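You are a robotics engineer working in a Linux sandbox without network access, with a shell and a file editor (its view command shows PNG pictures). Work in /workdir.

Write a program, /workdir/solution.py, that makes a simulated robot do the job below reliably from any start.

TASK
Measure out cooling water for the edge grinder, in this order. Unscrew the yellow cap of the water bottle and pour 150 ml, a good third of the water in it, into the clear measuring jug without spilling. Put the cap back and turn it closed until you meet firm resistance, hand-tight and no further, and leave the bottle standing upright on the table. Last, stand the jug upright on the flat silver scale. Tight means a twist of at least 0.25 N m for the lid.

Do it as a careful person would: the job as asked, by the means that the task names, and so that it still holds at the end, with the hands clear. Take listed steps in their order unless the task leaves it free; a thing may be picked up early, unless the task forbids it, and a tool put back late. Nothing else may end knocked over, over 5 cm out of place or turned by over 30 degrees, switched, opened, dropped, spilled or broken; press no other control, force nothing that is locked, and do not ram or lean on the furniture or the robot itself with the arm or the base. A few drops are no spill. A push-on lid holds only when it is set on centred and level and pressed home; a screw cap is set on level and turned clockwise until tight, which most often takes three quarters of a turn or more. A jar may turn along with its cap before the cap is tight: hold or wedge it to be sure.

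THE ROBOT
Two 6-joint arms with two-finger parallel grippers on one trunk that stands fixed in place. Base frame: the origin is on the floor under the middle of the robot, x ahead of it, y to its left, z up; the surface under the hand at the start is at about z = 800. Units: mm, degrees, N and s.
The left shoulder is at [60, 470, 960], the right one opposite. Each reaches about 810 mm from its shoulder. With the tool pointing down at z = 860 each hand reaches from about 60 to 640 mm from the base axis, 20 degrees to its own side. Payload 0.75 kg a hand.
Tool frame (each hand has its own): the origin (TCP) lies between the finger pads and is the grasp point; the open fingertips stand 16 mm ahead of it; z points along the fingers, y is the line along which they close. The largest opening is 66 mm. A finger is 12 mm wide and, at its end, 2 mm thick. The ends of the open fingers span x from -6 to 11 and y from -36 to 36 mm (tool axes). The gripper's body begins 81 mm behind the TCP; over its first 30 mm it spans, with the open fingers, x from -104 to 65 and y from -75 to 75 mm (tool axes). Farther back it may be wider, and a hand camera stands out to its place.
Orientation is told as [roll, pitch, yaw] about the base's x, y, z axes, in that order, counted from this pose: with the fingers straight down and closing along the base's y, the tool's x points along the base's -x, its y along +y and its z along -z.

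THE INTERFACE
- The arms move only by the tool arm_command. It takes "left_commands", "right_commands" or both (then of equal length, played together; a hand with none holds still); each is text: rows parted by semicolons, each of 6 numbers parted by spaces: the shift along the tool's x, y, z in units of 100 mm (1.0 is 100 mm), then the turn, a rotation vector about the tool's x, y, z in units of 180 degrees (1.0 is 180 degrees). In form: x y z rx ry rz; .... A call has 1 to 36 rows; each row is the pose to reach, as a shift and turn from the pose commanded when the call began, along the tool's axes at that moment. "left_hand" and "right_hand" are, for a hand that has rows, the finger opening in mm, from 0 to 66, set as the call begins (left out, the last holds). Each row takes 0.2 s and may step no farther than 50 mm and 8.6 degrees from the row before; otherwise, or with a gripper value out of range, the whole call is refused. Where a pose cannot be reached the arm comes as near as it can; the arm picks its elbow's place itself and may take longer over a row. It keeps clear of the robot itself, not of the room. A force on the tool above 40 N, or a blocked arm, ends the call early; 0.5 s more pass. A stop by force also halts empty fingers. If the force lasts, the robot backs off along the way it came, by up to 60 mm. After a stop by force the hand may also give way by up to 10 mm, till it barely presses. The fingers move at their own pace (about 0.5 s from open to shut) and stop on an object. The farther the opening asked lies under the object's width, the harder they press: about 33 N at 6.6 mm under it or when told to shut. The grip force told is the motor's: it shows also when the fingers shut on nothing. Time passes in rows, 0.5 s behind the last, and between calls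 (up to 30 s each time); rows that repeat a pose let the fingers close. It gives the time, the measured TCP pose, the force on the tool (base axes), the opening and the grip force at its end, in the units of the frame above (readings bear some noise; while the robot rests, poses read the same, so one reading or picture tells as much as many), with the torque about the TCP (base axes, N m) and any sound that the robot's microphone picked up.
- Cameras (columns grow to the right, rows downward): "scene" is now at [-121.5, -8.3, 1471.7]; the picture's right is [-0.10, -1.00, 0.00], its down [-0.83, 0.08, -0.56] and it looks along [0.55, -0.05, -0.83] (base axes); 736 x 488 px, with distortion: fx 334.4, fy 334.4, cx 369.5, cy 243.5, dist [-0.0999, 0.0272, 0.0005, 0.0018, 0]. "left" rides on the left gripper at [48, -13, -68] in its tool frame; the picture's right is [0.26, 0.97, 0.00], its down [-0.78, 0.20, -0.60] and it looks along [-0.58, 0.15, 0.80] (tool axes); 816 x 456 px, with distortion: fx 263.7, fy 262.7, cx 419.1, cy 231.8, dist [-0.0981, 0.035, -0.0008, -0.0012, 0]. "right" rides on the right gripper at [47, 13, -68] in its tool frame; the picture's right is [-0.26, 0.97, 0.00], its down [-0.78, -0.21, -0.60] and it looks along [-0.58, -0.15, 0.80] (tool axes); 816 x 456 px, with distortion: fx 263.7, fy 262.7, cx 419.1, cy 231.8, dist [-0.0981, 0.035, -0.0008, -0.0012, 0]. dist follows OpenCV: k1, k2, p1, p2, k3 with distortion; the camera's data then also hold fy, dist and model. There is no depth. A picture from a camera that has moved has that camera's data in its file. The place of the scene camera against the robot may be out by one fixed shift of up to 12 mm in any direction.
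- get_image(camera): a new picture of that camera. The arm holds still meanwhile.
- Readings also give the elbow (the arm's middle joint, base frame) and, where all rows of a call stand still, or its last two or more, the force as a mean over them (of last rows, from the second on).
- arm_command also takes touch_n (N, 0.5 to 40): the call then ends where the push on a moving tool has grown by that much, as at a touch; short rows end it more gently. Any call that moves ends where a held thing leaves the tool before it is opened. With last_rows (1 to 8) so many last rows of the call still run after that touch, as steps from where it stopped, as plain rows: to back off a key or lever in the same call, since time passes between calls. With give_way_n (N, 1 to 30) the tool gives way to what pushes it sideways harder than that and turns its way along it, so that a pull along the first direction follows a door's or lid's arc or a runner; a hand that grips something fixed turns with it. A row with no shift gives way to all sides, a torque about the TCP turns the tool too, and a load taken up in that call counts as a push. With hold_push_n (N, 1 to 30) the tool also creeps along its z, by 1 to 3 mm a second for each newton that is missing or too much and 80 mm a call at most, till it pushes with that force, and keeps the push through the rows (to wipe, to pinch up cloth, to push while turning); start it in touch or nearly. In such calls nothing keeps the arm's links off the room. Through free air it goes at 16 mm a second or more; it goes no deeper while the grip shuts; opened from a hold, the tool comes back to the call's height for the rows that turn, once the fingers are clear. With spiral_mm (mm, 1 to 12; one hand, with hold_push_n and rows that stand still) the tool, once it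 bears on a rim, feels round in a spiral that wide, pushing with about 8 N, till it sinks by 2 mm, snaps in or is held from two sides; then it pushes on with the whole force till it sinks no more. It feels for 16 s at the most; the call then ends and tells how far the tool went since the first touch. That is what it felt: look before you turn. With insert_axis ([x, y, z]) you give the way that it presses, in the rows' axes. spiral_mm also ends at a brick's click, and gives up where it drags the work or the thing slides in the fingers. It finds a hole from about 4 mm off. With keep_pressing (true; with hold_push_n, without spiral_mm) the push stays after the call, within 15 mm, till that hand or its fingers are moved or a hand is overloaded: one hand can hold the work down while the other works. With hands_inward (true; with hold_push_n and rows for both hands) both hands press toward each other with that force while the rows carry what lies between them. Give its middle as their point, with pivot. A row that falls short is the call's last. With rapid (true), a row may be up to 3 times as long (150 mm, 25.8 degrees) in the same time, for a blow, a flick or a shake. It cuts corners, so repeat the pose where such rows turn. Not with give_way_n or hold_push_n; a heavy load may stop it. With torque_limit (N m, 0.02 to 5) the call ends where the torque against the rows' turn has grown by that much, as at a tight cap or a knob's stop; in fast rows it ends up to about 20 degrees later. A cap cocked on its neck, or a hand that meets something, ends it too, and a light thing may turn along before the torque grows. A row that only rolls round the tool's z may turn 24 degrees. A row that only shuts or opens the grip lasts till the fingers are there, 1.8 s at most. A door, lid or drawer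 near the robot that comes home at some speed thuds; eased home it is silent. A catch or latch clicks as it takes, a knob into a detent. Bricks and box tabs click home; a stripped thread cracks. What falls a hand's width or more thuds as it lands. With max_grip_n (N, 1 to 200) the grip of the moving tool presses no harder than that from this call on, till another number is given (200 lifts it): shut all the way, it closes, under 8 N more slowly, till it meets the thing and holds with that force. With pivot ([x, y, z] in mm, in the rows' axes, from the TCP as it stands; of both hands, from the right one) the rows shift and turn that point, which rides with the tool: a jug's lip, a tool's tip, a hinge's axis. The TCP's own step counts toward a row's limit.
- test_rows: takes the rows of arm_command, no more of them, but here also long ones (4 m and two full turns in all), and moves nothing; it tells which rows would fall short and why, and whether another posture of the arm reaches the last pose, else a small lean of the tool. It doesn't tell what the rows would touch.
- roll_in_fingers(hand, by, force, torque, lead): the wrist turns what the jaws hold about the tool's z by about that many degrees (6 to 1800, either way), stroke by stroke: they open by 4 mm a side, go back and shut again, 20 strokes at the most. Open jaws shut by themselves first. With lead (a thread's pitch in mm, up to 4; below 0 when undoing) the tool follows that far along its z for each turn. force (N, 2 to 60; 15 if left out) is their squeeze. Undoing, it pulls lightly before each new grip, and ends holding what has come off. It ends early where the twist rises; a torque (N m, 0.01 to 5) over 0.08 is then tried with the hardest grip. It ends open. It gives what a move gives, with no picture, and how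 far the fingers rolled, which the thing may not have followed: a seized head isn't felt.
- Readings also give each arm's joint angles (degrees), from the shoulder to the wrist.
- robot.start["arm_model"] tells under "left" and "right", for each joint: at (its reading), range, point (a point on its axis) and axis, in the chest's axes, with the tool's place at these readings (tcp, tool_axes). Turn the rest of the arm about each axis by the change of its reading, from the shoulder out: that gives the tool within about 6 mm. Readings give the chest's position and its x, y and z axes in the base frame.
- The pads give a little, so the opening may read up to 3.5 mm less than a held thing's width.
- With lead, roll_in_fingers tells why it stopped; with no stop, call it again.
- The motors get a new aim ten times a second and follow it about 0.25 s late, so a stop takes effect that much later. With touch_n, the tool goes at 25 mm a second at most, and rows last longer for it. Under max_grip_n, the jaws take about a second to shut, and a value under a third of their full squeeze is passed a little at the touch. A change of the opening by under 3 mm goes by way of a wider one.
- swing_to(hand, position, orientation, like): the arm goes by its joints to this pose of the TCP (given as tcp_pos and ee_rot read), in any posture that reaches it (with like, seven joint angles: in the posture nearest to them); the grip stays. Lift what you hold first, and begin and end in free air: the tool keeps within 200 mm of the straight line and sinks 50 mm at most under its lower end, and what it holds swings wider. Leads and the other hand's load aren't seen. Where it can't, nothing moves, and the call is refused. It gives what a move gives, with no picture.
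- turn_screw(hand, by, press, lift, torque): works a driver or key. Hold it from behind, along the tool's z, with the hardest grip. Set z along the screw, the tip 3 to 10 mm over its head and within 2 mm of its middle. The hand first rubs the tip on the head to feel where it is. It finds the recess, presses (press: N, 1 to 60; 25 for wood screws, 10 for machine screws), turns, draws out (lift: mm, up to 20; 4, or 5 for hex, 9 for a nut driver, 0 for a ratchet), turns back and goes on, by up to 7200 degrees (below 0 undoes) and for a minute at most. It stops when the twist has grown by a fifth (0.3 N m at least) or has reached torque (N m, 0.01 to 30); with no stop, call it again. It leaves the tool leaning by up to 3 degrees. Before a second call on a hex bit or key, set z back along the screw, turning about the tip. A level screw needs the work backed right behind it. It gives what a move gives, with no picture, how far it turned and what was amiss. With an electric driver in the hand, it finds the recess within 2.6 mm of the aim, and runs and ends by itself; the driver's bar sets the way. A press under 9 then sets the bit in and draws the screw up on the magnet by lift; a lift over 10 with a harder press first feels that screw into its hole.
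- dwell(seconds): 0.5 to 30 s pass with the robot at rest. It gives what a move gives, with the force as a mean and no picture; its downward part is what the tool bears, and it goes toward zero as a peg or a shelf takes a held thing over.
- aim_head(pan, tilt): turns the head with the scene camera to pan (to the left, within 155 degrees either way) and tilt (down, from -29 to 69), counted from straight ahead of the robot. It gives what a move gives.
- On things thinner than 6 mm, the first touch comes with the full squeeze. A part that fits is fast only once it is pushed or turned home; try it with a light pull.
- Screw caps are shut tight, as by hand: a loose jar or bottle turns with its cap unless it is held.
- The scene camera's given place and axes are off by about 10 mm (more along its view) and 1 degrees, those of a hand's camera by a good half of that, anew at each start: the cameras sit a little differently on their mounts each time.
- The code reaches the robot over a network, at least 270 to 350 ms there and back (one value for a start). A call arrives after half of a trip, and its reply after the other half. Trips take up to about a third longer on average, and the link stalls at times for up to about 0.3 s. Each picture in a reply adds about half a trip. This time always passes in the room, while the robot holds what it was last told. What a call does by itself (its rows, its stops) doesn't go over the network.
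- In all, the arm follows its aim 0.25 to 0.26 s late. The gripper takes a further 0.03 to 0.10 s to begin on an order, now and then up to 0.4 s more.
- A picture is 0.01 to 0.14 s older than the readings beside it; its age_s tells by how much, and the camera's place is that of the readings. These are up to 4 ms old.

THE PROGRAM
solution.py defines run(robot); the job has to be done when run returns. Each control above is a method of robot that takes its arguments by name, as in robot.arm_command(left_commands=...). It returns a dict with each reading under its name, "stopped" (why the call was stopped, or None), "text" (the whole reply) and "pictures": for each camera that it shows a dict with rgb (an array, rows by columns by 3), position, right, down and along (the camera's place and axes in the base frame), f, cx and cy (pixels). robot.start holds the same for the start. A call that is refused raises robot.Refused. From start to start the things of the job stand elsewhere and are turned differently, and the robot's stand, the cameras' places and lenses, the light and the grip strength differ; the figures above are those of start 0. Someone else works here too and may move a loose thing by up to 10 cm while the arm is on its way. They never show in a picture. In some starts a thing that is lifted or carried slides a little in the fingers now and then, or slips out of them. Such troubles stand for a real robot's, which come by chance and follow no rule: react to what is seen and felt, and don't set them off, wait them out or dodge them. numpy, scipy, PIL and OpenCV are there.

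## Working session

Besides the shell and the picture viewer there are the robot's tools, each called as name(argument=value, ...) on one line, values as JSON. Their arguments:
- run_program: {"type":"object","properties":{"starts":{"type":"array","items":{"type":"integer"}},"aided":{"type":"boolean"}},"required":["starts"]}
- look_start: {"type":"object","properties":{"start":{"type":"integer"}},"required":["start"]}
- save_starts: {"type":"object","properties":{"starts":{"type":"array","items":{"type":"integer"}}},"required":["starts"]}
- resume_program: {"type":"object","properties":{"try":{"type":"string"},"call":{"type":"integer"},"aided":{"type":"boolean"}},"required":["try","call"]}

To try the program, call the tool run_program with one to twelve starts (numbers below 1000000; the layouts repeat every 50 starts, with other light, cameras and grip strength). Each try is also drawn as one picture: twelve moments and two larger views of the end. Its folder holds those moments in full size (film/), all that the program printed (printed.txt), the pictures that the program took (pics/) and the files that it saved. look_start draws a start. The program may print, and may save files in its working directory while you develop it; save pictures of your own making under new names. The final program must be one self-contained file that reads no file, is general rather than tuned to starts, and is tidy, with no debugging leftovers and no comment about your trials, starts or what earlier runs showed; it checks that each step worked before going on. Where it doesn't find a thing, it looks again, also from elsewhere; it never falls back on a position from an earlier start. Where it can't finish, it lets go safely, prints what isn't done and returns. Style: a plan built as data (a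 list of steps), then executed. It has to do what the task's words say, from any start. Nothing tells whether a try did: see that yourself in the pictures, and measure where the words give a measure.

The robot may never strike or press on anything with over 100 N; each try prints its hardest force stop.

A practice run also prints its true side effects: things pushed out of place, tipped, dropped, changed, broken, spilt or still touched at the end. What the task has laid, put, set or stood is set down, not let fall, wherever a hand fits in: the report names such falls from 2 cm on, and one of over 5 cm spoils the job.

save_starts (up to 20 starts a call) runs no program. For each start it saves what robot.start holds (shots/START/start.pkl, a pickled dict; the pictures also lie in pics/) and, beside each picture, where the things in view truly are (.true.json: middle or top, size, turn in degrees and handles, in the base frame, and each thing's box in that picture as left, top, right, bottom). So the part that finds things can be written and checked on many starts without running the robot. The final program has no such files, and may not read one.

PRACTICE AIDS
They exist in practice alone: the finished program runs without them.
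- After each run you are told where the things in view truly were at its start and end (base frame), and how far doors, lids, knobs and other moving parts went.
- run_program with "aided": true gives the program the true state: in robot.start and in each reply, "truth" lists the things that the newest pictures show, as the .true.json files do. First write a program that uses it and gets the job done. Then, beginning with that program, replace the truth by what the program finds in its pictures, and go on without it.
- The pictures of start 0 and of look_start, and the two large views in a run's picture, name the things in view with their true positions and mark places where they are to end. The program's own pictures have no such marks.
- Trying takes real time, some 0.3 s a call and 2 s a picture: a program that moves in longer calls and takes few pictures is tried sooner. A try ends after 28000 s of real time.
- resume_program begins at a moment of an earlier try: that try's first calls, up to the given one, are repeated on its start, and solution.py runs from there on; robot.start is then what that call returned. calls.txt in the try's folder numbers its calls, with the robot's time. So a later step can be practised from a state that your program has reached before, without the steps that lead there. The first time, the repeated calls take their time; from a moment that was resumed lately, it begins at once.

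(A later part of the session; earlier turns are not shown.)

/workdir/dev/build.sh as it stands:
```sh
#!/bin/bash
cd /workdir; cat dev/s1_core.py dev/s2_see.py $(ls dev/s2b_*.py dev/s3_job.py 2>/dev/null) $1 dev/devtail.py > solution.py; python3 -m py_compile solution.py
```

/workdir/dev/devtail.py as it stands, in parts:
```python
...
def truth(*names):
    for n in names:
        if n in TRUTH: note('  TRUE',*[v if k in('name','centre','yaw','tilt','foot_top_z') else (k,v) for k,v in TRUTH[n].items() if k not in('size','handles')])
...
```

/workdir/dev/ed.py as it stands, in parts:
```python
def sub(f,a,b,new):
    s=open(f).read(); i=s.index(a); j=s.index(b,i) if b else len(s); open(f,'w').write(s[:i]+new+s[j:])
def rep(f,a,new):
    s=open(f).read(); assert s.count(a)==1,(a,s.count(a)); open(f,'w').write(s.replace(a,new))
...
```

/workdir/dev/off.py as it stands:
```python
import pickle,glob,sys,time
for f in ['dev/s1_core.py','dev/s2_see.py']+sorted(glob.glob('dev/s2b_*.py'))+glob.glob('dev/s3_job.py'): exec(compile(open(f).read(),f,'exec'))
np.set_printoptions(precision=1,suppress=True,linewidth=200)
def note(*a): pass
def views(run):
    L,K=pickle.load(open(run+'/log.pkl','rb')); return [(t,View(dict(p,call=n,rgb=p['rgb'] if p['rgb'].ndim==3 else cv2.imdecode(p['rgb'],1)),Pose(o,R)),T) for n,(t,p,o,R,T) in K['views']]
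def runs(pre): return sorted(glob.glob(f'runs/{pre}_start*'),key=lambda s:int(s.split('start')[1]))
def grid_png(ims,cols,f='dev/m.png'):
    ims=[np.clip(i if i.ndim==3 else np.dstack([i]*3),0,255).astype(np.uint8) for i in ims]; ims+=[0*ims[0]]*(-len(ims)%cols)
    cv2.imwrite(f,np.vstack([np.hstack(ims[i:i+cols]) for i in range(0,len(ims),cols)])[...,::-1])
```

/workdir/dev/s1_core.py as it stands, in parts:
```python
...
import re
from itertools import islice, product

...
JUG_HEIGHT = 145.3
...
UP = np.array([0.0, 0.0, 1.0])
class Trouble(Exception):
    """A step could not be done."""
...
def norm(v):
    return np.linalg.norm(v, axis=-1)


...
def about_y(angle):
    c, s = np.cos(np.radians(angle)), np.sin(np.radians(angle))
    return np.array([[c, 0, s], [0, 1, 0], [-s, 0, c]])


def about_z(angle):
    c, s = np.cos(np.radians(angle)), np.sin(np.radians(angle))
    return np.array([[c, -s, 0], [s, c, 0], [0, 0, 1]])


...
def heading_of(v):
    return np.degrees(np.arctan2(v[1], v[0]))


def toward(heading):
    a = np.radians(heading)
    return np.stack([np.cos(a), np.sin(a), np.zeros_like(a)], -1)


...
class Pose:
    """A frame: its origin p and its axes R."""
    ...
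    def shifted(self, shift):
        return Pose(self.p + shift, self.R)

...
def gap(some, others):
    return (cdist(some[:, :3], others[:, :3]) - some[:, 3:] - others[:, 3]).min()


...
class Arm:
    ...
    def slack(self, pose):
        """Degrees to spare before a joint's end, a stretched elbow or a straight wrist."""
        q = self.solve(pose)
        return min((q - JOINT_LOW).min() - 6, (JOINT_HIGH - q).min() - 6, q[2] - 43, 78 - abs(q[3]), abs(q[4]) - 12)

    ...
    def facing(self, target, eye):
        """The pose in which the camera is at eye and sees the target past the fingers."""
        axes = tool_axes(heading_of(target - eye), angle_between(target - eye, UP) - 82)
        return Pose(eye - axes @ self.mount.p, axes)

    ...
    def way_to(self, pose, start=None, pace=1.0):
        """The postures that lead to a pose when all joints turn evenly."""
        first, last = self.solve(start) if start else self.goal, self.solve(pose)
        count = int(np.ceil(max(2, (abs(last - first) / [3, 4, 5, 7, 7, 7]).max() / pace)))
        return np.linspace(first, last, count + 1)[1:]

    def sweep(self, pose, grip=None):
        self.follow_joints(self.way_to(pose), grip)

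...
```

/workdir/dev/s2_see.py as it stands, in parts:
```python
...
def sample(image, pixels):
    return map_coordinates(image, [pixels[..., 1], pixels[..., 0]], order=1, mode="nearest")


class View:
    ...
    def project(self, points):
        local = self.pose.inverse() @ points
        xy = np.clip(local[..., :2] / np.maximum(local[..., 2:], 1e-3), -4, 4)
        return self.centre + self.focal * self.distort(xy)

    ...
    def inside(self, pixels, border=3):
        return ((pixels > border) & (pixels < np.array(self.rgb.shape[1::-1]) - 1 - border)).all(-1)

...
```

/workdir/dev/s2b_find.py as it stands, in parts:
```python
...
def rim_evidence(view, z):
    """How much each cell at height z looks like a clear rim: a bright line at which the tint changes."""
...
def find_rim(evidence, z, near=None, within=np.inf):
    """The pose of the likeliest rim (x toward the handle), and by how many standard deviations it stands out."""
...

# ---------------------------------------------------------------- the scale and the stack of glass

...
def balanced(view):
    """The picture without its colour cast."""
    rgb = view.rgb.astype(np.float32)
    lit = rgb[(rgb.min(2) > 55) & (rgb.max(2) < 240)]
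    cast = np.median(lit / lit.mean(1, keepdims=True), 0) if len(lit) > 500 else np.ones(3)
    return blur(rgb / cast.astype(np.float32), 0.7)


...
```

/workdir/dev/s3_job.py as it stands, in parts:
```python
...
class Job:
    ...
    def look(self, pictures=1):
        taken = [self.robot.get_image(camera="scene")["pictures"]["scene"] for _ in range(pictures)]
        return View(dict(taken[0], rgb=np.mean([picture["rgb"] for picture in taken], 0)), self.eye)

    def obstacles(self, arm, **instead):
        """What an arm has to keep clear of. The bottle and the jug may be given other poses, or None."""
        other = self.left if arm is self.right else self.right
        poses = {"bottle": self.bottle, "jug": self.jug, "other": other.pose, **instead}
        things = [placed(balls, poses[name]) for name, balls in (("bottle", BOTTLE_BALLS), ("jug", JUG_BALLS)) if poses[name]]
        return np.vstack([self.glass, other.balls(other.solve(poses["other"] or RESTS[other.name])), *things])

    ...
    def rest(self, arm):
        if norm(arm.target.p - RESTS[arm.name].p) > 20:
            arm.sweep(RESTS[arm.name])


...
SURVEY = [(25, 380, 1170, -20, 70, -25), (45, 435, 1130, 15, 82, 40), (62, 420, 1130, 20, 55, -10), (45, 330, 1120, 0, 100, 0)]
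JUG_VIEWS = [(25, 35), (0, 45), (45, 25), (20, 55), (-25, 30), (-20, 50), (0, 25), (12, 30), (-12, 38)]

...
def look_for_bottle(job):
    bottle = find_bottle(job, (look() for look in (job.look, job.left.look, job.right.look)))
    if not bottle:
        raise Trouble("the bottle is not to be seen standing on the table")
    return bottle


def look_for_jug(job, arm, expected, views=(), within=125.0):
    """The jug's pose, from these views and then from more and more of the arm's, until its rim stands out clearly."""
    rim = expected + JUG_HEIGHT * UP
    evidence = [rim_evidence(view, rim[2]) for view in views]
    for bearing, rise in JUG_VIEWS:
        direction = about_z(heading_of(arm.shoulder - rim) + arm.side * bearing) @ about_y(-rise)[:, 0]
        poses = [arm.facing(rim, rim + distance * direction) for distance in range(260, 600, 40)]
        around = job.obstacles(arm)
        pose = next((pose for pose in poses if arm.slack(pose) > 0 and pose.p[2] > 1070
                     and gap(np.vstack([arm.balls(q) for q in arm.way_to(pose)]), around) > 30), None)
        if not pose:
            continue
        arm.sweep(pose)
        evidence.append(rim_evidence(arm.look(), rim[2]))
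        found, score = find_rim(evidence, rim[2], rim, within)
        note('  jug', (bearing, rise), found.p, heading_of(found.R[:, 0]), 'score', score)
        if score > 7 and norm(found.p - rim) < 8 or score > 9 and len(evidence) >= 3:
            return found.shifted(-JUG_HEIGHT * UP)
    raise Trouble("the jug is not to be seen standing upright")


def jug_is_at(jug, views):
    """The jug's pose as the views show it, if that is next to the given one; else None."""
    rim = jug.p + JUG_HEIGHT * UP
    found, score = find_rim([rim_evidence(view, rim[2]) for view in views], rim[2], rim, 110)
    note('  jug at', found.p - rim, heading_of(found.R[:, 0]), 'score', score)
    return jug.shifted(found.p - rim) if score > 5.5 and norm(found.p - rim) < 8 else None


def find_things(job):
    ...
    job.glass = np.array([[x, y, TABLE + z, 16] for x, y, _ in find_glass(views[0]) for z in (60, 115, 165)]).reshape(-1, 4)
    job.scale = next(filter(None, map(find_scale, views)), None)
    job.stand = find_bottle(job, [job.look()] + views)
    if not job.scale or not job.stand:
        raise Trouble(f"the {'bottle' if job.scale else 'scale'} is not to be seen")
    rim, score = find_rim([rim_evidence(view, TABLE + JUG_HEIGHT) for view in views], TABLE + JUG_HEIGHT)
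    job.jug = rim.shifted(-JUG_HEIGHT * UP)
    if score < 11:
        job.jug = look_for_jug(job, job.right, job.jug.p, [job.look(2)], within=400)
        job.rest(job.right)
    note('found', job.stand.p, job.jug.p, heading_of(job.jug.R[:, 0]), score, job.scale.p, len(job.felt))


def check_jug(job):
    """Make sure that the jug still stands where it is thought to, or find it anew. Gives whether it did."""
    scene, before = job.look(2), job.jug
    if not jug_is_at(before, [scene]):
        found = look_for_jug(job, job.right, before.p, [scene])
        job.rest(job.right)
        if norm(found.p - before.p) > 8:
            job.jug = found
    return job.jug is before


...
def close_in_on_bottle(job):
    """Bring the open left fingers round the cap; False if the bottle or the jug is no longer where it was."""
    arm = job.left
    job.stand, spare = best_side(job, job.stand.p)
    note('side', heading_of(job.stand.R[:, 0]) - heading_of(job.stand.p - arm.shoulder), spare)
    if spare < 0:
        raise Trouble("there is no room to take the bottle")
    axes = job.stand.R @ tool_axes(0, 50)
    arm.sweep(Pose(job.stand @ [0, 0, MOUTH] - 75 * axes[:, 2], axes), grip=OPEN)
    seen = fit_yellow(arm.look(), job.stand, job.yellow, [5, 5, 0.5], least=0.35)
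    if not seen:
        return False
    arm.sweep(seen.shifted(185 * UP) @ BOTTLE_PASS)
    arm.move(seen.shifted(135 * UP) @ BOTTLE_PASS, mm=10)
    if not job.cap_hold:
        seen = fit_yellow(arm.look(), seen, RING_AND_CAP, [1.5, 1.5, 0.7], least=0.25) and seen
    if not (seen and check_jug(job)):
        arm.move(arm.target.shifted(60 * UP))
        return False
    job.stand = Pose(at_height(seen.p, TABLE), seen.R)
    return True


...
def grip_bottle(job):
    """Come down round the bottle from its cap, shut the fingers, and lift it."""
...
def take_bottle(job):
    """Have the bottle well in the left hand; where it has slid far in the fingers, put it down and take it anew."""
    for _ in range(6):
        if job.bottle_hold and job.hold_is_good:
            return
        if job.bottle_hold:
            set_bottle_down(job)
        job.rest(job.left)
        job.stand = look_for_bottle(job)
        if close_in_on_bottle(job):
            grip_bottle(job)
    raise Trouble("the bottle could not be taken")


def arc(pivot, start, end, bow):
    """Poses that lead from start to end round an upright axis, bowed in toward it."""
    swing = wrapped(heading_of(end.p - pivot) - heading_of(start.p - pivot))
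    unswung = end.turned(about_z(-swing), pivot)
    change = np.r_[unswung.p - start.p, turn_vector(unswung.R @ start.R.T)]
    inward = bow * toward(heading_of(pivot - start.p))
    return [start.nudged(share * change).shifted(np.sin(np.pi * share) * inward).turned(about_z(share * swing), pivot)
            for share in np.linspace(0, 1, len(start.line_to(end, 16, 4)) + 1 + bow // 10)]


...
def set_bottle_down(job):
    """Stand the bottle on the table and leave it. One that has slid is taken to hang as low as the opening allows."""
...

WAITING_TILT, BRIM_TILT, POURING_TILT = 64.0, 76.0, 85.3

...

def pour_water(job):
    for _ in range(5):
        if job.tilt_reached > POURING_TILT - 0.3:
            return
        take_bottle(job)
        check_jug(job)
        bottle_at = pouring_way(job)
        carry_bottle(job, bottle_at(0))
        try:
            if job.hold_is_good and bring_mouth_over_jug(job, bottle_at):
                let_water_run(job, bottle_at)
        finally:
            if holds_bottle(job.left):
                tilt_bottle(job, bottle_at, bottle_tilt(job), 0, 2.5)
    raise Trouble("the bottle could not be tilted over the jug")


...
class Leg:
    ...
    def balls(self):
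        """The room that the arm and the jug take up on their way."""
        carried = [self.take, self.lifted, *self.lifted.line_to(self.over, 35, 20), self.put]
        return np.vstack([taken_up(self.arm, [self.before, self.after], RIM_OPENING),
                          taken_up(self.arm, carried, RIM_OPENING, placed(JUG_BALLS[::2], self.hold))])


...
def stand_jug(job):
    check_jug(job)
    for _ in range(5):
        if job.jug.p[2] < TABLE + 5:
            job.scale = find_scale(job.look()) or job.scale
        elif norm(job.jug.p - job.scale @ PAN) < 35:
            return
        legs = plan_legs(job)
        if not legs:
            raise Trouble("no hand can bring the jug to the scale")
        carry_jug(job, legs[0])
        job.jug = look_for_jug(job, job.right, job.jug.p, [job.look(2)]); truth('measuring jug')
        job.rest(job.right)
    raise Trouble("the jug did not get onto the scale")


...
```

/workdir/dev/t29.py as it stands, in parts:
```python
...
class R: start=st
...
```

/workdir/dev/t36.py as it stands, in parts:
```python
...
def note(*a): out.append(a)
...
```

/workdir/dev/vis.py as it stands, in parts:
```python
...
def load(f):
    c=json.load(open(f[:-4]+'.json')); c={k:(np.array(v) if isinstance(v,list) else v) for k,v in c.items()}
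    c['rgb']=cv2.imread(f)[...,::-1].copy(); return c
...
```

View /workdir/dev/m.png

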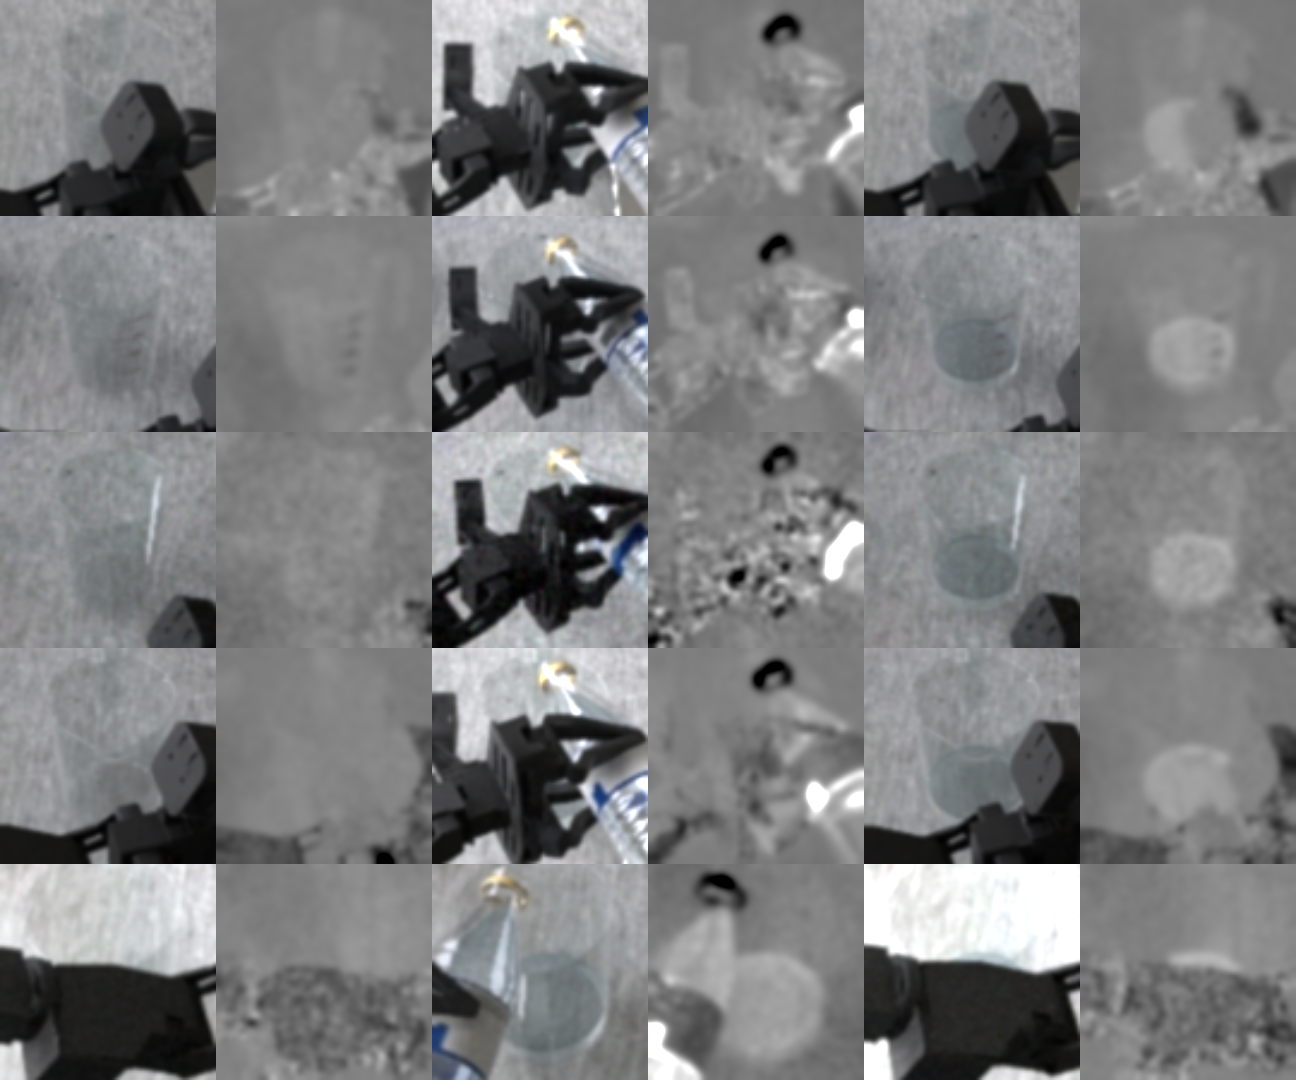

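```bash
cd /workdir && cat > dev/t42.py <<'E'
exec(open('dev/off.py').read())
def water_tint(view, jug):
    rgb = balanced(view)
    tint, light = np.log(rgb[..., 2] + 4) - np.log(rgb[..., 0] + 4), rgb.mean(2)
    spokes = toward(np.arange(0.0, 360, 10))[:, None]
    inner, outer = (view.project(jug.p + 10 * UP + np.array(radii)[:, None] * spokes) for radii in ([24, 28, 32, 36], [66, 70, 74, 78]))
    both = np.concatenate([inner, outer], 1)
    lit = (view.inside(both) & (sample(light, both) > min(62, 0.5 * np.percentile(light, 80)))).all(1)
    step = (sample(tint, inner) - sample(tint, outer)).mean(1)
    return (np.median(step[lit]) if lit.any() else 0), lit.sum()
for r in runs('015')+runs('014'):
    V=views(r); L,K=pickle.load(open(r+'/log.pkl','rb'))
    J={n:(c,pickle.loads(d)[0]) for c,(n,d) in K['job']}
    if 'close_bottle' not in J: continue
    c1,j=J['close_bottle']; jug=Pose(*j['jug'][1:]); c3=J['stand_jug'][0]+5
    s=r+' '
    for t,v,_ in V:
        c=v.picture['call']
        if c>c3: break
        a,n=water_tint(v,jug)
        if n>=10 and (t=='scene' or c>32): s+=' %s%s:%d(%d)'%('W' if c>c1-4 else 'e',t[0],a*1000,n)
    print(s)
E
python3 dev/t42.py
```

```text
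runs/015_start0  es:17(36) es:13(36) es:16(36) el:11(22) es:16(36) er:9(36) es:12(16) Wr:-33(29) Wr:44(26) Ws:51(17) Ws:61(36) Ws:61(36) Ws:63(36)
runs/015_start3  es:-6(36) es:-6(35) es:-5(35) el:11(36) es:-6(28) er:12(36) es:0(36) es:3(14) Wr:-211(36) Wr:56(22) Ws:48(36) Wl:5(19) Ws:45(36) Ws:48(36) Ws:48(36)
runs/015_start11  es:13(36) es:2(34) es:5(34) el:11(36) es:15(17) er:11(20) es:16(35) Wr:58(36) Ws:55(34) Wl:33(10) Wl:33(19) Ws:58(34) Ws:49(34)
runs/015_start16  es:12(36) es:14(36) es:14(36) es:12(36) er:11(33) es:3(22) Wr:-159(21) Wr:49(19) Ws:45(20) Ws:55(36) Ws:54(36) Ws:53(36)
runs/015_start18  es:21(36) es:20(36) es:21(36) el:0(24) es:20(36) el:-2(24) es:21(36) el:-1(24) es:21(36) el:-5(23) es:21(36) el:-1(24) es:23(36) el:0(24) es:23(36) es:19(36) er:34(17) er:31(10) es:19(33) es:17(32) Ws:59(32) Wl:4(10) Ws:57(36) Ws:58(36) Ws:59(36)Traceback (most recent call last):
  File "/workdir/dev/t42.py", line 15, in <module>
    c1,j=J['close_bottle']; jug=Pose(*j['jug'][1:]); c3=J['stand_jug'][0]+5
                                                        ~^^^^^^^^^^^^^
KeyError: 'stand_jug'
```

```bash
cd /workdir && cat dev/ed.py && cat > /tmp/e.py <<'E'
exec(open('dev/ed.py').read())
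rep(J,"[5, 5, 0.5], least=0.35)","[5, 5, 2], least=0.35)")
rep(J,"[1.5, 1.5, 0.7], least=0.25)","[2, 2, 1.5], least=0.25)")
rep(J,"76.0, 85.3","76.0, 85.5")
sub(J,"    for _ in range(6):\n        if job.bottle_hold and job.hold_is_good","def arc(",'''    for _ in range(6):
        if job.bottle_hold and not job.hold_is_good:
            set_bottle_down(job)
        if not job.bottle_hold:
            job.rest(job.left)
            job.stand = look_for_bottle(job)
            if close_in_on_bottle(job):
                grip_bottle(job)
        if job.bottle_hold and job.hold_is_good:
            return
    raise Trouble("the bottle could not be taken")


''')
sub(J,"def look_for_jug(","def jug_is_at(",'''def views_of(job, arm, target):
    """Views of a point from one side after another, taken by an arm that keeps well clear of things."""
    for bearing, rise in VIEWPOINTS:
        direction = about_z(heading_of(arm.shoulder - target) + arm.side * bearing) @ about_y(-rise)[:, 0]
        poses = [arm.facing(target, target + distance * direction) for distance in range(260, 600, 40)]
        around = job.obstacles(arm)
        pose = next((pose for pose in poses if arm.slack(pose) > 0 and pose.p[2] > 1070
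                     and gap(np.vstack([arm.balls(q) for q in arm.way_to(pose)]), around) > 30), None)
        if pose:
            arm.sweep(pose)
            yield arm.look()


def look_for_jug(job, expected, scene, within=125.0):
    """The jug's pose, from the scene's view and more and more of the right hand's, until its rim stands out clearly."""
    rim = expected + JUG_HEIGHT * UP
    evidence = [rim_evidence(scene, rim[2])]
    for view in views_of(job, job.right, rim):
        evidence.append(rim_evidence(view, rim[2]))
        found, score = find_rim(evidence, rim[2], rim, within)
        note('  jug', found.p, heading_of(found.R[:, 0]), 'score', score)
        if score > 7 and norm(found.p - rim) < 8 or score > 9 and len(evidence) >= 3:
            job.rest(job.right)
            return found.shifted(-JUG_HEIGHT * UP)
    raise Trouble("the jug is not to be seen standing upright")


''')
rep(J,"JUG_VIEWS = ","VIEWPOINTS = ")
rep(J,'''look_for_jug(job, job.right, job.jug.p, [job.look(2)], within=400)
        job.rest(job.right)
''','''look_for_jug(job, job.jug.p, job.look(2), within=400)
''')
rep(J,'''look_for_jug(job, job.right, before.p, [scene])
        job.rest(job.right)
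''','''look_for_jug(job, before.p, scene)
''')
rep(J,'''look_for_jug(job, job.right, job.jug.p, [job.look(2)]); truth('measuring jug')
        job.rest(job.right)
''','''look_for_jug(job, job.jug.p, job.look(2)); truth('measuring jug')
''')
rep(J,'''def pour_water(job):
    for _ in range(5):
        if job.tilt_reached > POURING_TILT - 0.3:
            return
''','''def check_water(job):
    check_jug(job)
    views = chain([job.look(2)], views_of(job, job.right, job.jug.p + JUG_HEIGHT * UP))
    if not any(water_shows(view, job.jug) for view in views):
        raise Trouble("no water is to be seen in the jug")
    job.rest(job.right)


def pour_water(job):
    for _ in range(5):
        if job.tilt_reached > POURING_TILT - 0.3:
            return check_water(job)
''')
rep(C,"import islice, product","import chain, islice, product")
rep(F,"# ---------------------------------------------------------------- the scale and",'''def water_shows(view, jug):
    """Whether the jug's bottom is bluer than the table round it."""
    rgb = balanced(view)
    tint, light = np.log(rgb[..., 2] + 4) - np.log(rgb[..., 0] + 4), rgb.mean(2)
    radii = np.array([24, 28, 32, 36, 66, 70, 74, 78])[:, None]
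    spokes = view.project(jug.p + 10 * UP + radii * toward(np.arange(0.0, 360, 10))[:, None])
    lit = (view.inside(spokes) & (sample(light, spokes) > min(62, 0.5 * np.percentile(light, 80)))).all(1)
    inner, outer = np.split(sample(tint, spokes[lit]), 2, axis=1)
    note('  water', lit.sum(), lit.any() and 1000 * np.median((inner - outer).mean(1)))
    return lit.sum() >= 10 and np.median((inner - outer).mean(1)) > 0.03


# ---------------------------------------------------------------- the scale and''')
E
python3 /tmp/e.py && dev/build.sh && grep -n "look_for_jug" dev/s3_job.py dev/t29.py; cat dev/t29.py | head -60; cat dev/lay.py
```

```text
def sub(f,a,b,new):
    s=open(f).read(); i=s.index(a); j=s.index(b,i) if b else len(s); open(f,'w').write(s[:i]+new+s[j:])
def rep(f,a,new):
    s=open(f).read(); assert s.count(a)==1,(a,s.count(a)); open(f,'w').write(s.replace(a,new))
C,S,F,J='dev/s1_core.py','dev/s2_see.py','dev/s2b_find.py','dev/s3_job.py'
dev/s3_job.py:128:def look_for_jug(job, expected, scene, within=125.0):
dev/s3_job.py:181:        job.jug = look_for_jug(job, job.jug.p, job.look(2), within=400)
dev/s3_job.py:189:        found = look_for_jug(job, before.p, scene)
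dev/s3_job.py:767:        job.jug = look_for_jug(job, job.jug.p, job.look(2)); truth('measuring jug')
exec(open('dev/off.py').read()); exec(open('dev/lay.py').read().split('if __name__')[0])
from multiprocessing import Pool
st=pickle.load(open('shots/0/start.pkl','rb'))
class R: start=st
def put(arm,pose,w):
    q=arm.solve(pose); arm.goal=q; arm.readings.update({arm.name+'_joint angles':np.insert(q,2,0),arm.name+'_tcp_pos':pose.p,arm.name+'_gripper_width':w})
def test(a):
    s,seed=a; l=dict(LAY[s]); rg=np.random.default_rng(seed*100+s); sc=l['scale']-[18,0]
    gl=np.array([[sc[0]+235+x,sc[1]+506+y,TABLE+z,16] for x in range(-45,46,15) for y in range(-45,46,15) for z in(60,115,165)],float)
    while seed:
        m=dict(l); k='jug' if seed%2 else 'bottle'; m[k]=l[k]+toward(rg.uniform(0,360))[:2]*rg.uniform(40,100); m['yaw']=l['yaw'] if seed<3 else rg.uniform(-180,180)
        J=placed(JUG_BALLS,Pose([*m['jug'],800],about_z(m['yaw']))); B=placed(BOTTLE_BALLS,Pose([*m['bottle'],800]))
        if gap(J,B)>25 and gap(J,gl)>20 and gap(B,gl)>20 and norm((abs(m['jug']-sc)-[110,85]).clip(0))>65 and norm((abs(m['bottle']-sc)-[110,85]).clip(0))>45 and m[k][0]>sc[0]-130: l=m; break
    job=Job(R); job.scale=Pose([*sc,818]); job.jug=Pose([*l['jug'],800],about_z(l['yaw'])); job.stand=Pose([*l['bottle'],800]); job.glass=gl
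    F=np.array([[x,y,800.] for x in np.arange(sc[0]-160,800,36) for y in np.arange(-400,sc[1]+570,36)]); job.felt=F[(cdist(F[:,:2],gl[:,:2]).min(1)>50)&(norm(F-job.stand.p)>60)]
    for a in job.arms: put(a,RESTS[a.name],55)
    t=time.time(); b,sp=best_side(job,job.stand.p); o=[s,seed,'side %.0f/%.0f'%(wrapped(heading_of(b.R[:,0])-heading_of(b.p-job.left.shoulder)),sp)]
    job.bottle_hold=BOTTLE_GRASP.inverse(); job.hold_is_good=True; N=[]
    globals()['note']=lambda *a: N.append(a); globals()['tell']=globals()['truth']=lambda *a:0; globals()['note_hold']=lambda j:0
    def fj(ps,grip=None): put(job.left,job.left.forward(ps[-1]),55)
    job.left.follow_joints=fj; put(job.left,b.shifted(100*UP)@BOTTLE_GRASP,55)
    try:
        present_bottle(job); o.append(job.bottle.p.round()); w=pouring_way(job); o.append(N[-1][1:2]+(round(N[-1][2]),)); carry_bottle(job,w(0)); present_bottle(job)
        p=place_for_bottle(job); carry_bottle(job,p.shifted(25*UP)); o.append('moved %.0f/%.0f'%(norm(p.p-job.stand.p),best_side(job,p.p)[1])); job.stand=p
    except Trouble as e: o.append(str(e))
    o.append('carry '+' '.join('%.0f/%.0f/%d'%n[1:] for n in N if n[0]=='carry'))
    job.bottle_hold=None; o+=[l.dbg[:5]+(int(norm(l.dbg[5]-job.scale@PAN)),) for l in plan_legs(job)] or ['NOLEG']
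    return ' '.join(map(str,o))+' %.0fs'%(time.time()-t)
if __name__=='__main__':
    for r in Pool(2).imap(test,[(s,int(k)) for k in sys.argv[1:] for s in LAY]): print(r)
import json,glob,numpy as np
LAY={}
for s in range(50):
    T={}
    for f in glob.glob(f'shots/{s}/pics/*.true.json'):
        j=json.load(open(f))
        for t in (j if isinstance(j,list) else j['things']): T[t['name']]=t
    if T:
        J=T['measuring jug']; y=np.radians(J['yaw']); sc=[t for n,t in T.items() if 'scale' in n and 'button' not in n][0]
        LAY[s]=dict(bottle=np.array(T['water bottle']['centre'][:2]),jug=(np.array(J['centre'][:2])-15.5*np.array([np.cos(y),np.sin(y)])).round(),yaw=J['yaw'],scale=np.array(sc.get('centre',sc.get('top'))[:2]),syaw=sc.get('yaw'))
if __name__=='__main__':
    for s,l in LAY.items(): print(s,*l.values())
```

run_program(starts=[1,2,4,8,12,13,17,19], aided=true)

```text
start 1: the program ran to its end; ended at 446 s after 183 calls; force stops 0; side effects: none; picture: runs/016_start1/film.png
truly, at the start (base frame, mm): water bottle middle [362.0, 245.0, 906.0], turned -38.0 degrees; measuring jug middle [611.0, 102.0, 872.0], turned -26.0 degrees; bench scale pan top [458.0, -90.0, 818.0], turned -90.0 degrees; lid middle [362.0, 245.0, 1010.0], turned -38.0 degrees; single glass square middle [308.0, -417.0, 802.0], turned -83.0 degrees; first square of the single glass strip middle [302.0, -247.0, 802.0], turned -91.0 degrees; second square of the single glass strip middle [411.0, -249.0, 802.0], turned -91.0 degrees
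truly, at the end (base frame, mm): water bottle middle [365.0, 241.0, 906.0], turned -43.0 degrees; measuring jug middle [611.0, 102.0, 872.0], turned -26.0 degrees; bench scale pan top [458.0, -90.0, 818.0], turned -90.0 degrees; lid middle [355.0, -368.0, 811.0], turned 44.0 degrees; single glass square middle [308.0, -409.0, 802.0], turned -82.0 degrees; first square of the single glass strip middle [302.0, -247.0, 802.0], turned -91.0 degrees; second square of the single glass strip middle [411.0, -249.0, 802.0], turned -91.0 degrees; bench scale tare button middle [354.0, -145.0, 819.0], slid to -0.0 (shut 0.0, open 2.0); top square of the stack middle [675.0, 416.0, 973.0], turned -89.0 degrees
truly, parts that move: bench scale tare button slides from 0 (shut) to 2 (open) mm: -0 at the start, -0 to -0 on the way, -0 at the end
Trouble: the right arm was stopped (out of reach).
Trouble: the right arm was stopped (out of reach).
Trouble: the right arm was stopped (out of reach).
Not done: screw the cap back on; stand the bottle on the table; stand the jug on the scale.
cpu 35

start 2: the program ran to its end; ended at 715 s after 291 calls; force stops 0; side effects: none; picture: runs/016_start2/film.png
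truly, at the start (base frame, mm): water bottle middle [331.0, 135.0, 906.0], turned -97.0 degrees; measuring jug middle [507.0, 205.0, 872.0], turned 144.0 degrees; bench scale pan top [408.0, -90.0, 818.0], turned -90.0 degrees; lid middle [331.0, 135.0, 1010.0], turned -97.0 degrees; single glass square middle [258.0, -417.0, 802.0], turned -83.0 degrees; top square of the stack middle [625.0, 416.0, 973.0], turned -89.0 degrees; stacked glass square middle [627.0, 415.0, 968.0], turned -90.0 degrees; stacked glass square middle [624.0, 417.0, 963.0], turned -90.0 degrees; stacked glass square middle [624.0, 416.0, 958.0], turned -90.0 degrees; stacked glass square middle [624.0, 414.0, 953.0], turned -89.0 degrees; stacked glass square middle [624.0, 415.0, 948.0], turned -89.0 degrees; stacked glass square middle [624.0, 416.0, 943.0], turned -89.0 degrees; stacked glass square middle [622.0, 415.0, 938.0], turned -89.0 degrees; stacked glass square middle [623.0, 416.0, 933.0], turned -89.0 degrees; first square of the single glass strip middle [252.0, -247.0, 802.0], turned -91.0 degrees; tenth square from the top of the stack middle [623.0, 416.0, 928.0], turned -89.0 degrees
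truly, at the end (base frame, mm): water bottle middle [276.0, 120.0, 906.0], turned -110.0 degrees; measuring jug middle [507.0, 205.0, 872.0], turned 144.0 degrees; bench scale pan top [408.0, -90.0, 818.0], turned -90.0 degrees; lid middle [319.0, -335.0, 806.0], turned 2.0 degrees; single glass square middle [258.0, -417.0, 802.0], turned -83.0 degrees; top square of the stack middle [625.0, 416.0, 973.0], turned -89.0 degrees; first square of the single glass strip middle [252.0, -247.0, 802.0], turned -91.0 degrees; stacked glass square middle [627.0, 415.0, 968.0], turned -90.0 degrees; stacked glass square middle [624.0, 417.0, 963.0], turned -90.0 degrees; stacked glass square middle [624.0, 416.0, 958.0], turned -90.0 degrees; second square of the single glass strip middle [361.0, -249.0, 802.0], turned -91.0 degrees; stacked glass square middle [624.0, 414.0, 953.0], turned -89.0 degrees; stacked glass square middle [624.0, 415.0, 948.0], turned -89.0 degrees; stacked glass square middle [624.0, 416.0, 943.0], turned -89.0 degrees; stacked glass square middle [622.0, 415.0, 938.0], turned -89.0 degrees; stacked glass square middle [623.0, 416.0, 933.0], turned -89.0 degrees
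truly, parts that move: bench scale tare button slides from 0 (shut) to 2 (open) mm: -0 at the start, -0 to -0 on the way, -0 at the end
Trouble: no water is to be seen in the jug.
Trouble: no water is to be seen in the jug.
Trouble: no water is to be seen in the jug.
Not done: pour 150 ml into the jug; screw the cap back on; stand the bottle on the table; stand the jug on the scale.
cpu 55

start 4: the program ran to its end; ended at 630 s after 254 calls; force stops 1, the hardest at 40 N; side effects: none; picture: runs/016_start4/film.png
truly, at the start (base frame, mm): water bottle middle [435.0, 17.0, 906.0], turned 15.0 degrees; measuring jug middle [567.0, 116.0, 872.0], turned 84.0 degrees; bench scale pan top [408.0, -140.0, 818.0], turned -90.0 degrees; lid middle [435.0, 17.0, 1010.0], turned 15.0 degrees; bench scale tare button middle [304.0, -195.0, 819.0], slid to -0.0 (shut 0.0, open 2.0); bench scale middle [390.0, -140.0, 809.0], turned -90.0 degrees; first square of the single glass strip middle [252.0, -297.0, 802.0], turned -91.0 degrees; second square of the single glass strip middle [361.0, -299.0, 802.0], turned -91.0 degrees; top square of the stack middle [625.0, 365.0, 973.0], turned -89.0 degrees; stacked glass square middle [627.0, 365.0, 968.0], turned -90.0 degrees; stacked glass square middle [624.0, 367.0, 963.0], turned -90.0 degrees; stacked glass square middle [624.0, 366.0, 958.0], turned -90.0 degrees; stacked glass square middle [624.0, 364.0, 953.0], turned -89.0 degrees; stacked glass square middle [624.0, 365.0, 948.0], turned -89.0 degrees; stacked glass square middle [624.0, 365.0, 943.0], turned -89.0 degrees; stacked glass square middle [622.0, 365.0, 938.0], turned -89.0 degrees
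truly, at the end (base frame, mm): water bottle middle [326.0, 123.0, 906.0], turned 22.0 degrees; measuring jug middle [567.0, 116.0, 872.0], turned 84.0 degrees; bench scale pan top [408.0, -140.0, 818.0], turned -90.0 degrees; lid middle [300.0, -363.0, 809.0], turned 129.0 degrees; single glass square middle [258.0, -467.0, 802.0], turned -83.0 degrees; first square of the single glass strip middle [252.0, -295.0, 802.0], turned -91.0 degrees; second square of the single glass strip middle [361.0, -297.0, 802.0], turned -91.0 degrees; top square of the stack middle [625.0, 365.0, 973.0], turned -89.0 degrees; stacked glass square middle [627.0, 365.0, 968.0], turned -90.0 degrees; stacked glass square middle [624.0, 367.0, 963.0], turned -90.0 degrees; stacked glass square middle [624.0, 366.0, 958.0], turned -90.0 degrees; stacked glass square middle [624.0, 364.0, 953.0], turned -89.0 degrees; stacked glass square middle [624.0, 365.0, 948.0], turned -89.0 degrees; bench scale tare button middle [304.0, -195.0, 819.0], slid to -0.0 (shut 0.0, open 2.0); stacked glass square middle [624.0, 365.0, 943.0], turned -89.0 degrees; stacked glass square middle [622.0, 365.0, 938.0], turned -89.0 degrees
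truly, parts that move: bench scale tare button slides from 0 (shut) to 2 (open) mm: -0 at the start, -0 to -0 on the way, -0 at the end
Trouble: the left arm was stopped (stopped in row 3 (left hand): the force on the tool passed its limit at 40 N (the readings are from after the stop); the commanded pose is now the measured one).
Trouble: the right arm was stopped (out of reach).
Trouble: the right arm was stopped (out of reach).
Trouble: the right arm was stopped (out of reach).
Not done: screw the cap back on; stand the bottle on the table; stand the jug on the scale.
cpu 45

start 8: the program ran to its end; ended at 351 s after 148 calls; force stops 0; side effects: none; picture: runs/016_start8/film.png
truly, at the start (base frame, mm): water bottle middle [426.0, 183.0, 906.0], turned -159.0 degrees; measuring jug middle [592.0, 70.0, 872.0], turned -19.0 degrees; bench scale pan top [408.0, -140.0, 818.0], turned -90.0 degrees; lid middle [426.0, 183.0, 1010.0], turned -159.0 degrees; single glass square middle [258.0, -467.0, 802.0], turned -83.0 degrees; first square of the single glass strip middle [252.0, -297.0, 802.0], turned -91.0 degrees; second square of the single glass strip middle [361.0, -299.0, 802.0], turned -91.0 degrees; top square of the stack middle [625.0, 366.0, 973.0], turned -89.0 degrees; stacked glass square middle [627.0, 365.0, 968.0], turned -90.0 degrees; stacked glass square middle [624.0, 367.0, 963.0], turned -90.0 degrees; stacked glass square middle [624.0, 366.0, 958.0], turned -90.0 degrees; stacked glass square middle [624.0, 364.0, 953.0], turned -89.0 degrees; stacked glass square middle [624.0, 365.0, 948.0], turned -89.0 degrees; stacked glass square middle [624.0, 366.0, 943.0], turned -89.0 degrees; stacked glass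 square middle [622.0, 365.0, 938.0], turned -89.0 degrees; third square of the single glass strip middle [470.0, -301.0, 802.0], turned -91.0 degrees
truly, at the end (base frame, mm): water bottle middle [400.0, 219.0, 906.0], turned -161.0 degrees; measuring jug middle [512.0, 30.0, 872.0], turned -16.0 degrees; bench scale pan top [408.0, -140.0, 818.0], turned -90.0 degrees; lid middle [333.0, -388.0, 806.0], turned -60.0 degrees; single glass square middle [258.0, -467.0, 802.0], turned -83.0 degrees; first square of the single glass strip middle [252.0, -297.0, 802.0], turned -91.0 degrees; second square of the single glass strip middle [361.0, -299.0, 802.0], turned -91.0 degrees; top square of the stack middle [625.0, 366.0, 973.0], turned -89.0 degrees; stacked glass square middle [627.0, 365.0, 968.0], turned -90.0 degrees; stacked glass square middle [624.0, 367.0, 963.0], turned -90.0 degrees; stacked glass square middle [624.0, 366.0, 958.0], turned -90.0 degrees; stacked glass square middle [624.0, 364.0, 953.0], turned -89.0 degrees; bench scale tare button middle [304.0, -195.0, 819.0], slid to -0.0 (shut 0.0, open 2.0); stacked glass square middle [624.0, 365.0, 948.0], turned -89.0 degrees; stacked glass square middle [624.0, 366.0, 943.0], turned -89.0 degrees; stacked glass square middle [622.0, 365.0, 938.0], turned -89.0 degrees
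truly, parts that move: bench scale tare button slides from 0 (shut) to 2 (open) mm: -0 at the start, -0 to -0 on the way, -0 at the end
Trouble: the right arm was stopped (out of reach).
Trouble: the right arm was stopped (out of reach).
Trouble: the right arm was stopped (out of reach).
Not done: screw the cap back on; stand the bottle on the table; stand the jug on the scale.
cpu 27

start 12: the program ran to its end; ended at 409 s after 169 calls; force stops 1, the hardest at 40 N; side effects: none; picture: runs/016_start12/film.png
truly, at the start (base frame, mm): water bottle middle [400.0, 242.0, 906.0], turned 9.0 degrees; measuring jug middle [430.0, 91.0, 872.0], turned 176.0 degrees; bench scale pan top [408.0, -90.0, 818.0], turned -90.0 degrees; lid middle [400.0, 242.0, 1010.0], turned 9.0 degrees; single glass square middle [258.0, -417.0, 802.0], turned -83.0 degrees; first square of the single glass strip middle [252.0, -247.0, 802.0], turned -91.0 degrees; second square of the single glass strip middle [361.0, -249.0, 802.0], turned -91.0 degrees; first square of the left glass strip middle [506.0, -588.0, 802.0], turned -90.0 degrees; top square of the stack middle [625.0, 416.0, 973.0], turned -89.0 degrees; stacked glass square middle [627.0, 415.0, 968.0], turned -90.0 degrees; stacked glass square middle [624.0, 417.0, 963.0], turned -90.0 degrees
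truly, at the end (base frame, mm): water bottle middle [383.0, 283.0, 906.0], turned 13.0 degrees; measuring jug middle [395.0, -102.0, 890.0], turned 146.0 degrees; bench scale pan top [408.0, -90.0, 818.0], turned -90.0 degrees; lid middle [383.0, 283.0, 1010.0], turned 69.0 degrees; single glass square middle [258.0, -417.0, 802.0], turned -83.0 degrees; first square of the single glass strip middle [252.0, -247.0, 802.0], turned -91.0 degrees; top square of the stack middle [625.0, 416.0, 973.0], turned -89.0 degrees; second square of the single glass strip middle [361.0, -249.0, 802.0], turned -91.0 degrees; stacked glass square middle [627.0, 415.0, 968.0], turned -90.0 degrees; stacked glass square middle [624.0, 417.0, 963.0], turned -90.0 degrees; stacked glass square middle [624.0, 416.0, 958.0], turned -90.0 degrees; stacked glass square middle [624.0, 414.0, 953.0], turned -89.0 degrees; stacked glass square middle [624.0, 415.0, 948.0], turned -89.0 degrees; stacked glass square middle [624.0, 416.0, 943.0], turned -89.0 degrees; stacked glass square middle [622.0, 415.0, 938.0], turned -89.0 degrees; stacked glass square middle [623.0, 416.0, 933.0], turned -89.0 degrees
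truly, parts that move: bench scale tare button slides from 0 (shut) to 2 (open) mm: -0 at the start, -0 to -0 on the way, -0 at the end
cpu 29

start 13: the program ran to its end; ended at 497 s after 209 calls; force stops 0; side effects: none; picture: runs/016_start13/film.png
truly, at the start (base frame, mm): water bottle middle [436.0, 160.0, 906.0], turned -141.0 degrees; measuring jug middle [558.0, 24.0, 872.0], turned -179.0 degrees; bench scale pan top [458.0, -140.0, 818.0], turned -90.0 degrees; lid middle [436.0, 160.0, 1010.0], turned -141.0 degrees; bench scale tare button middle [354.0, -195.0, 819.0], slid to -0.0 (shut 0.0, open 2.0); bench scale middle [440.0, -140.0, 809.0], turned -90.0 degrees; first square of the single glass strip middle [302.0, -297.0, 802.0], turned -91.0 degrees; second square of the single glass strip middle [411.0, -299.0, 802.0], turned -91.0 degrees
truly, at the end (base frame, mm): water bottle middle [456.0, 251.0, 906.0], turned -130.0 degrees; measuring jug middle [456.0, -126.0, 890.0], turned 80.0 degrees; bench scale pan top [458.0, -140.0, 818.0], turned -90.0 degrees; lid middle [456.0, 251.0, 1010.0], turned -153.0 degrees; single glass square middle [308.0, -467.0, 802.0], turned -83.0 degrees; first square of the single glass strip middle [302.0, -297.0, 802.0], turned -91.0 degrees; second square of the single glass strip middle [411.0, -299.0, 802.0], turned -91.0 degrees; bench scale tare button middle [354.0, -195.0, 819.0], slid to -0.0 (shut 0.0, open 2.0)
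truly, parts that move: bench scale tare button slides from 0 (shut) to 2 (open) mm: -0 at the start, -0 to -0 on the way, -0 at the end
cpu 32

start 17: the program ran to its end; ended at 133 s after 72 calls; force stops 0; side effects: none; picture: runs/016_start17/film.png
truly, at the start (base frame, mm): water bottle middle [358.0, 74.0, 906.0], turned -104.0 degrees; measuring jug middle [535.0, 52.0, 872.0], turned -4.0 degrees; bench scale pan top [408.0, -140.0, 818.0], turned -90.0 degrees; lid middle [358.0, 74.0, 1010.0], turned -104.0 degrees; bench scale tare button middle [304.0, -195.0, 819.0], slid to -0.0 (shut 0.0, open 2.0); bench scale middle [390.0, -140.0, 809.0], turned -90.0 degrees; first square of the single glass strip middle [252.0, -297.0, 802.0], turned -91.0 degrees; second square of the single glass strip middle [361.0, -299.0, 802.0], turned -91.0 degrees; third square of the single glass strip middle [470.0, -301.0, 802.0], turned -91.0 degrees
truly, at the end (base frame, mm): water bottle middle [358.0, 74.0, 906.0], turned -104.0 degrees; measuring jug middle [535.0, 52.0, 872.0], turned -4.0 degrees; bench scale pan top [408.0, -140.0, 818.0], turned -90.0 degrees; lid middle [358.0, 74.0, 1010.0], turned -104.0 degrees; single glass square middle [258.0, -467.0, 802.0], turned -83.0 degrees; first square of the single glass strip middle [252.0, -297.0, 802.0], turned -91.0 degrees; second square of the single glass strip middle [361.0, -299.0, 802.0], turned -91.0 degrees; top square of the stack middle [625.0, 366.0, 973.0], turned -89.0 degrees; stacked glass square middle [627.0, 365.0, 968.0], turned -90.0 degrees; stacked glass square middle [624.0, 367.0, 963.0], turned -90.0 degrees; stacked glass square middle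 [624.0, 366.0, 958.0], turned -90.0 degrees; bench scale tare button middle [304.0, -195.0, 819.0], slid to -0.0 (shut 0.0, open 2.0); stacked glass square middle [624.0, 364.0, 953.0], turned -89.0 degrees; stacked glass square middle [624.0, 365.0, 948.0], turned -89.0 degrees; stacked glass square middle [624.0, 366.0, 943.0], turned -89.0 degrees; stacked glass square middle [622.0, 365.0, 938.0], turned -89.0 degrees
truly, parts that move: bench scale tare button slides from 0 (shut) to 2 (open) mm: -0 at the start, -0 to -0 on the way, -0 at the end
Trouble: the left camera does not recognise the table.
Trouble: the left camera does not recognise the table.
Trouble: the left camera does not recognise the table.
Not done: find the things; take the bottle; unscrew the cap; pour 150 ml into the jug; screw the cap back on; stand the bottle on the table; stand the jug on the scale.
cpu 17

start 19: the program ran to its end; ended at 646 s after 250 calls; force stops 0; side effects: none; picture: runs/016_start19/film.png
truly, at the start (base frame, mm): water bottle middle [398.0, 252.0, 906.0], turned -144.0 degrees; measuring jug middle [528.0, 149.0, 872.0], turned 82.0 degrees; bench scale pan top [408.0, -90.0, 818.0], turned -90.0 degrees; lid middle [398.0, 252.0, 1010.0], turned -144.0 degrees; single glass square middle [258.0, -417.0, 802.0], turned -83.0 degrees; top square of the stack middle [625.0, 416.0, 973.0], turned -89.0 degrees; stacked glass square middle [627.0, 415.0, 968.0], turned -90.0 degrees; stacked glass square middle [624.0, 417.0, 963.0], turned -90.0 degrees; stacked glass square middle [624.0, 416.0, 958.0], turned -90.0 degrees; stacked glass square middle [624.0, 414.0, 953.0], turned -89.0 degrees; stacked glass square middle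 [624.0, 415.0, 948.0], turned -89.0 degrees; stacked glass square middle [624.0, 416.0, 943.0], turned -89.0 degrees; stacked glass square middle [622.0, 415.0, 938.0], turned -89.0 degrees; stacked glass square middle [623.0, 416.0, 933.0], turned -89.0 degrees; tenth square from the top of the stack middle [623.0, 416.0, 928.0], turned -89.0 degrees; stacked glass square middle [622.0, 415.0, 923.0], turned -89.0 degrees
truly, at the end (base frame, mm): water bottle middle [400.0, 251.0, 906.0], turned -144.0 degrees; measuring jug middle [408.0, -78.0, 890.0], turned 103.0 degrees; bench scale pan top [408.0, -90.0, 818.0], turned -90.0 degrees; lid middle [400.0, 251.0, 1010.0], turned -86.0 degrees; single glass square middle [258.0, -417.0, 802.0], turned -83.0 degrees; top square of the stack middle [625.0, 416.0, 973.0], turned -89.0 degrees; first square of the single glass strip middle [252.0, -247.0, 802.0], turned -91.0 degrees; stacked glass square middle [627.0, 415.0, 968.0], turned -90.0 degrees; stacked glass square middle [624.0, 417.0, 963.0], turned -90.0 degrees; stacked glass square middle [624.0, 416.0, 958.0], turned -90.0 degrees; stacked glass square middle [624.0, 414.0, 953.0], turned -89.0 degrees; second square of the single glass strip middle [361.0, -249.0, 802.0], turned -91.0 degrees; stacked glass square middle [624.0, 415.0, 948.0], turned -89.0 degrees; stacked glass square middle [624.0, 416.0, 943.0], turned -89.0 degrees; stacked glass square middle [622.0, 415.0, 938.0], turned -89.0 degrees; stacked glass square middle [623.0, 416.0, 933.0], turned -89.0 degrees
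truly, parts that move: bench scale tare button slides from 0 (shut) to 2 (open) mm: -0 at the start, -0 to -0 on the way, -0 at the end
cpu 46
```

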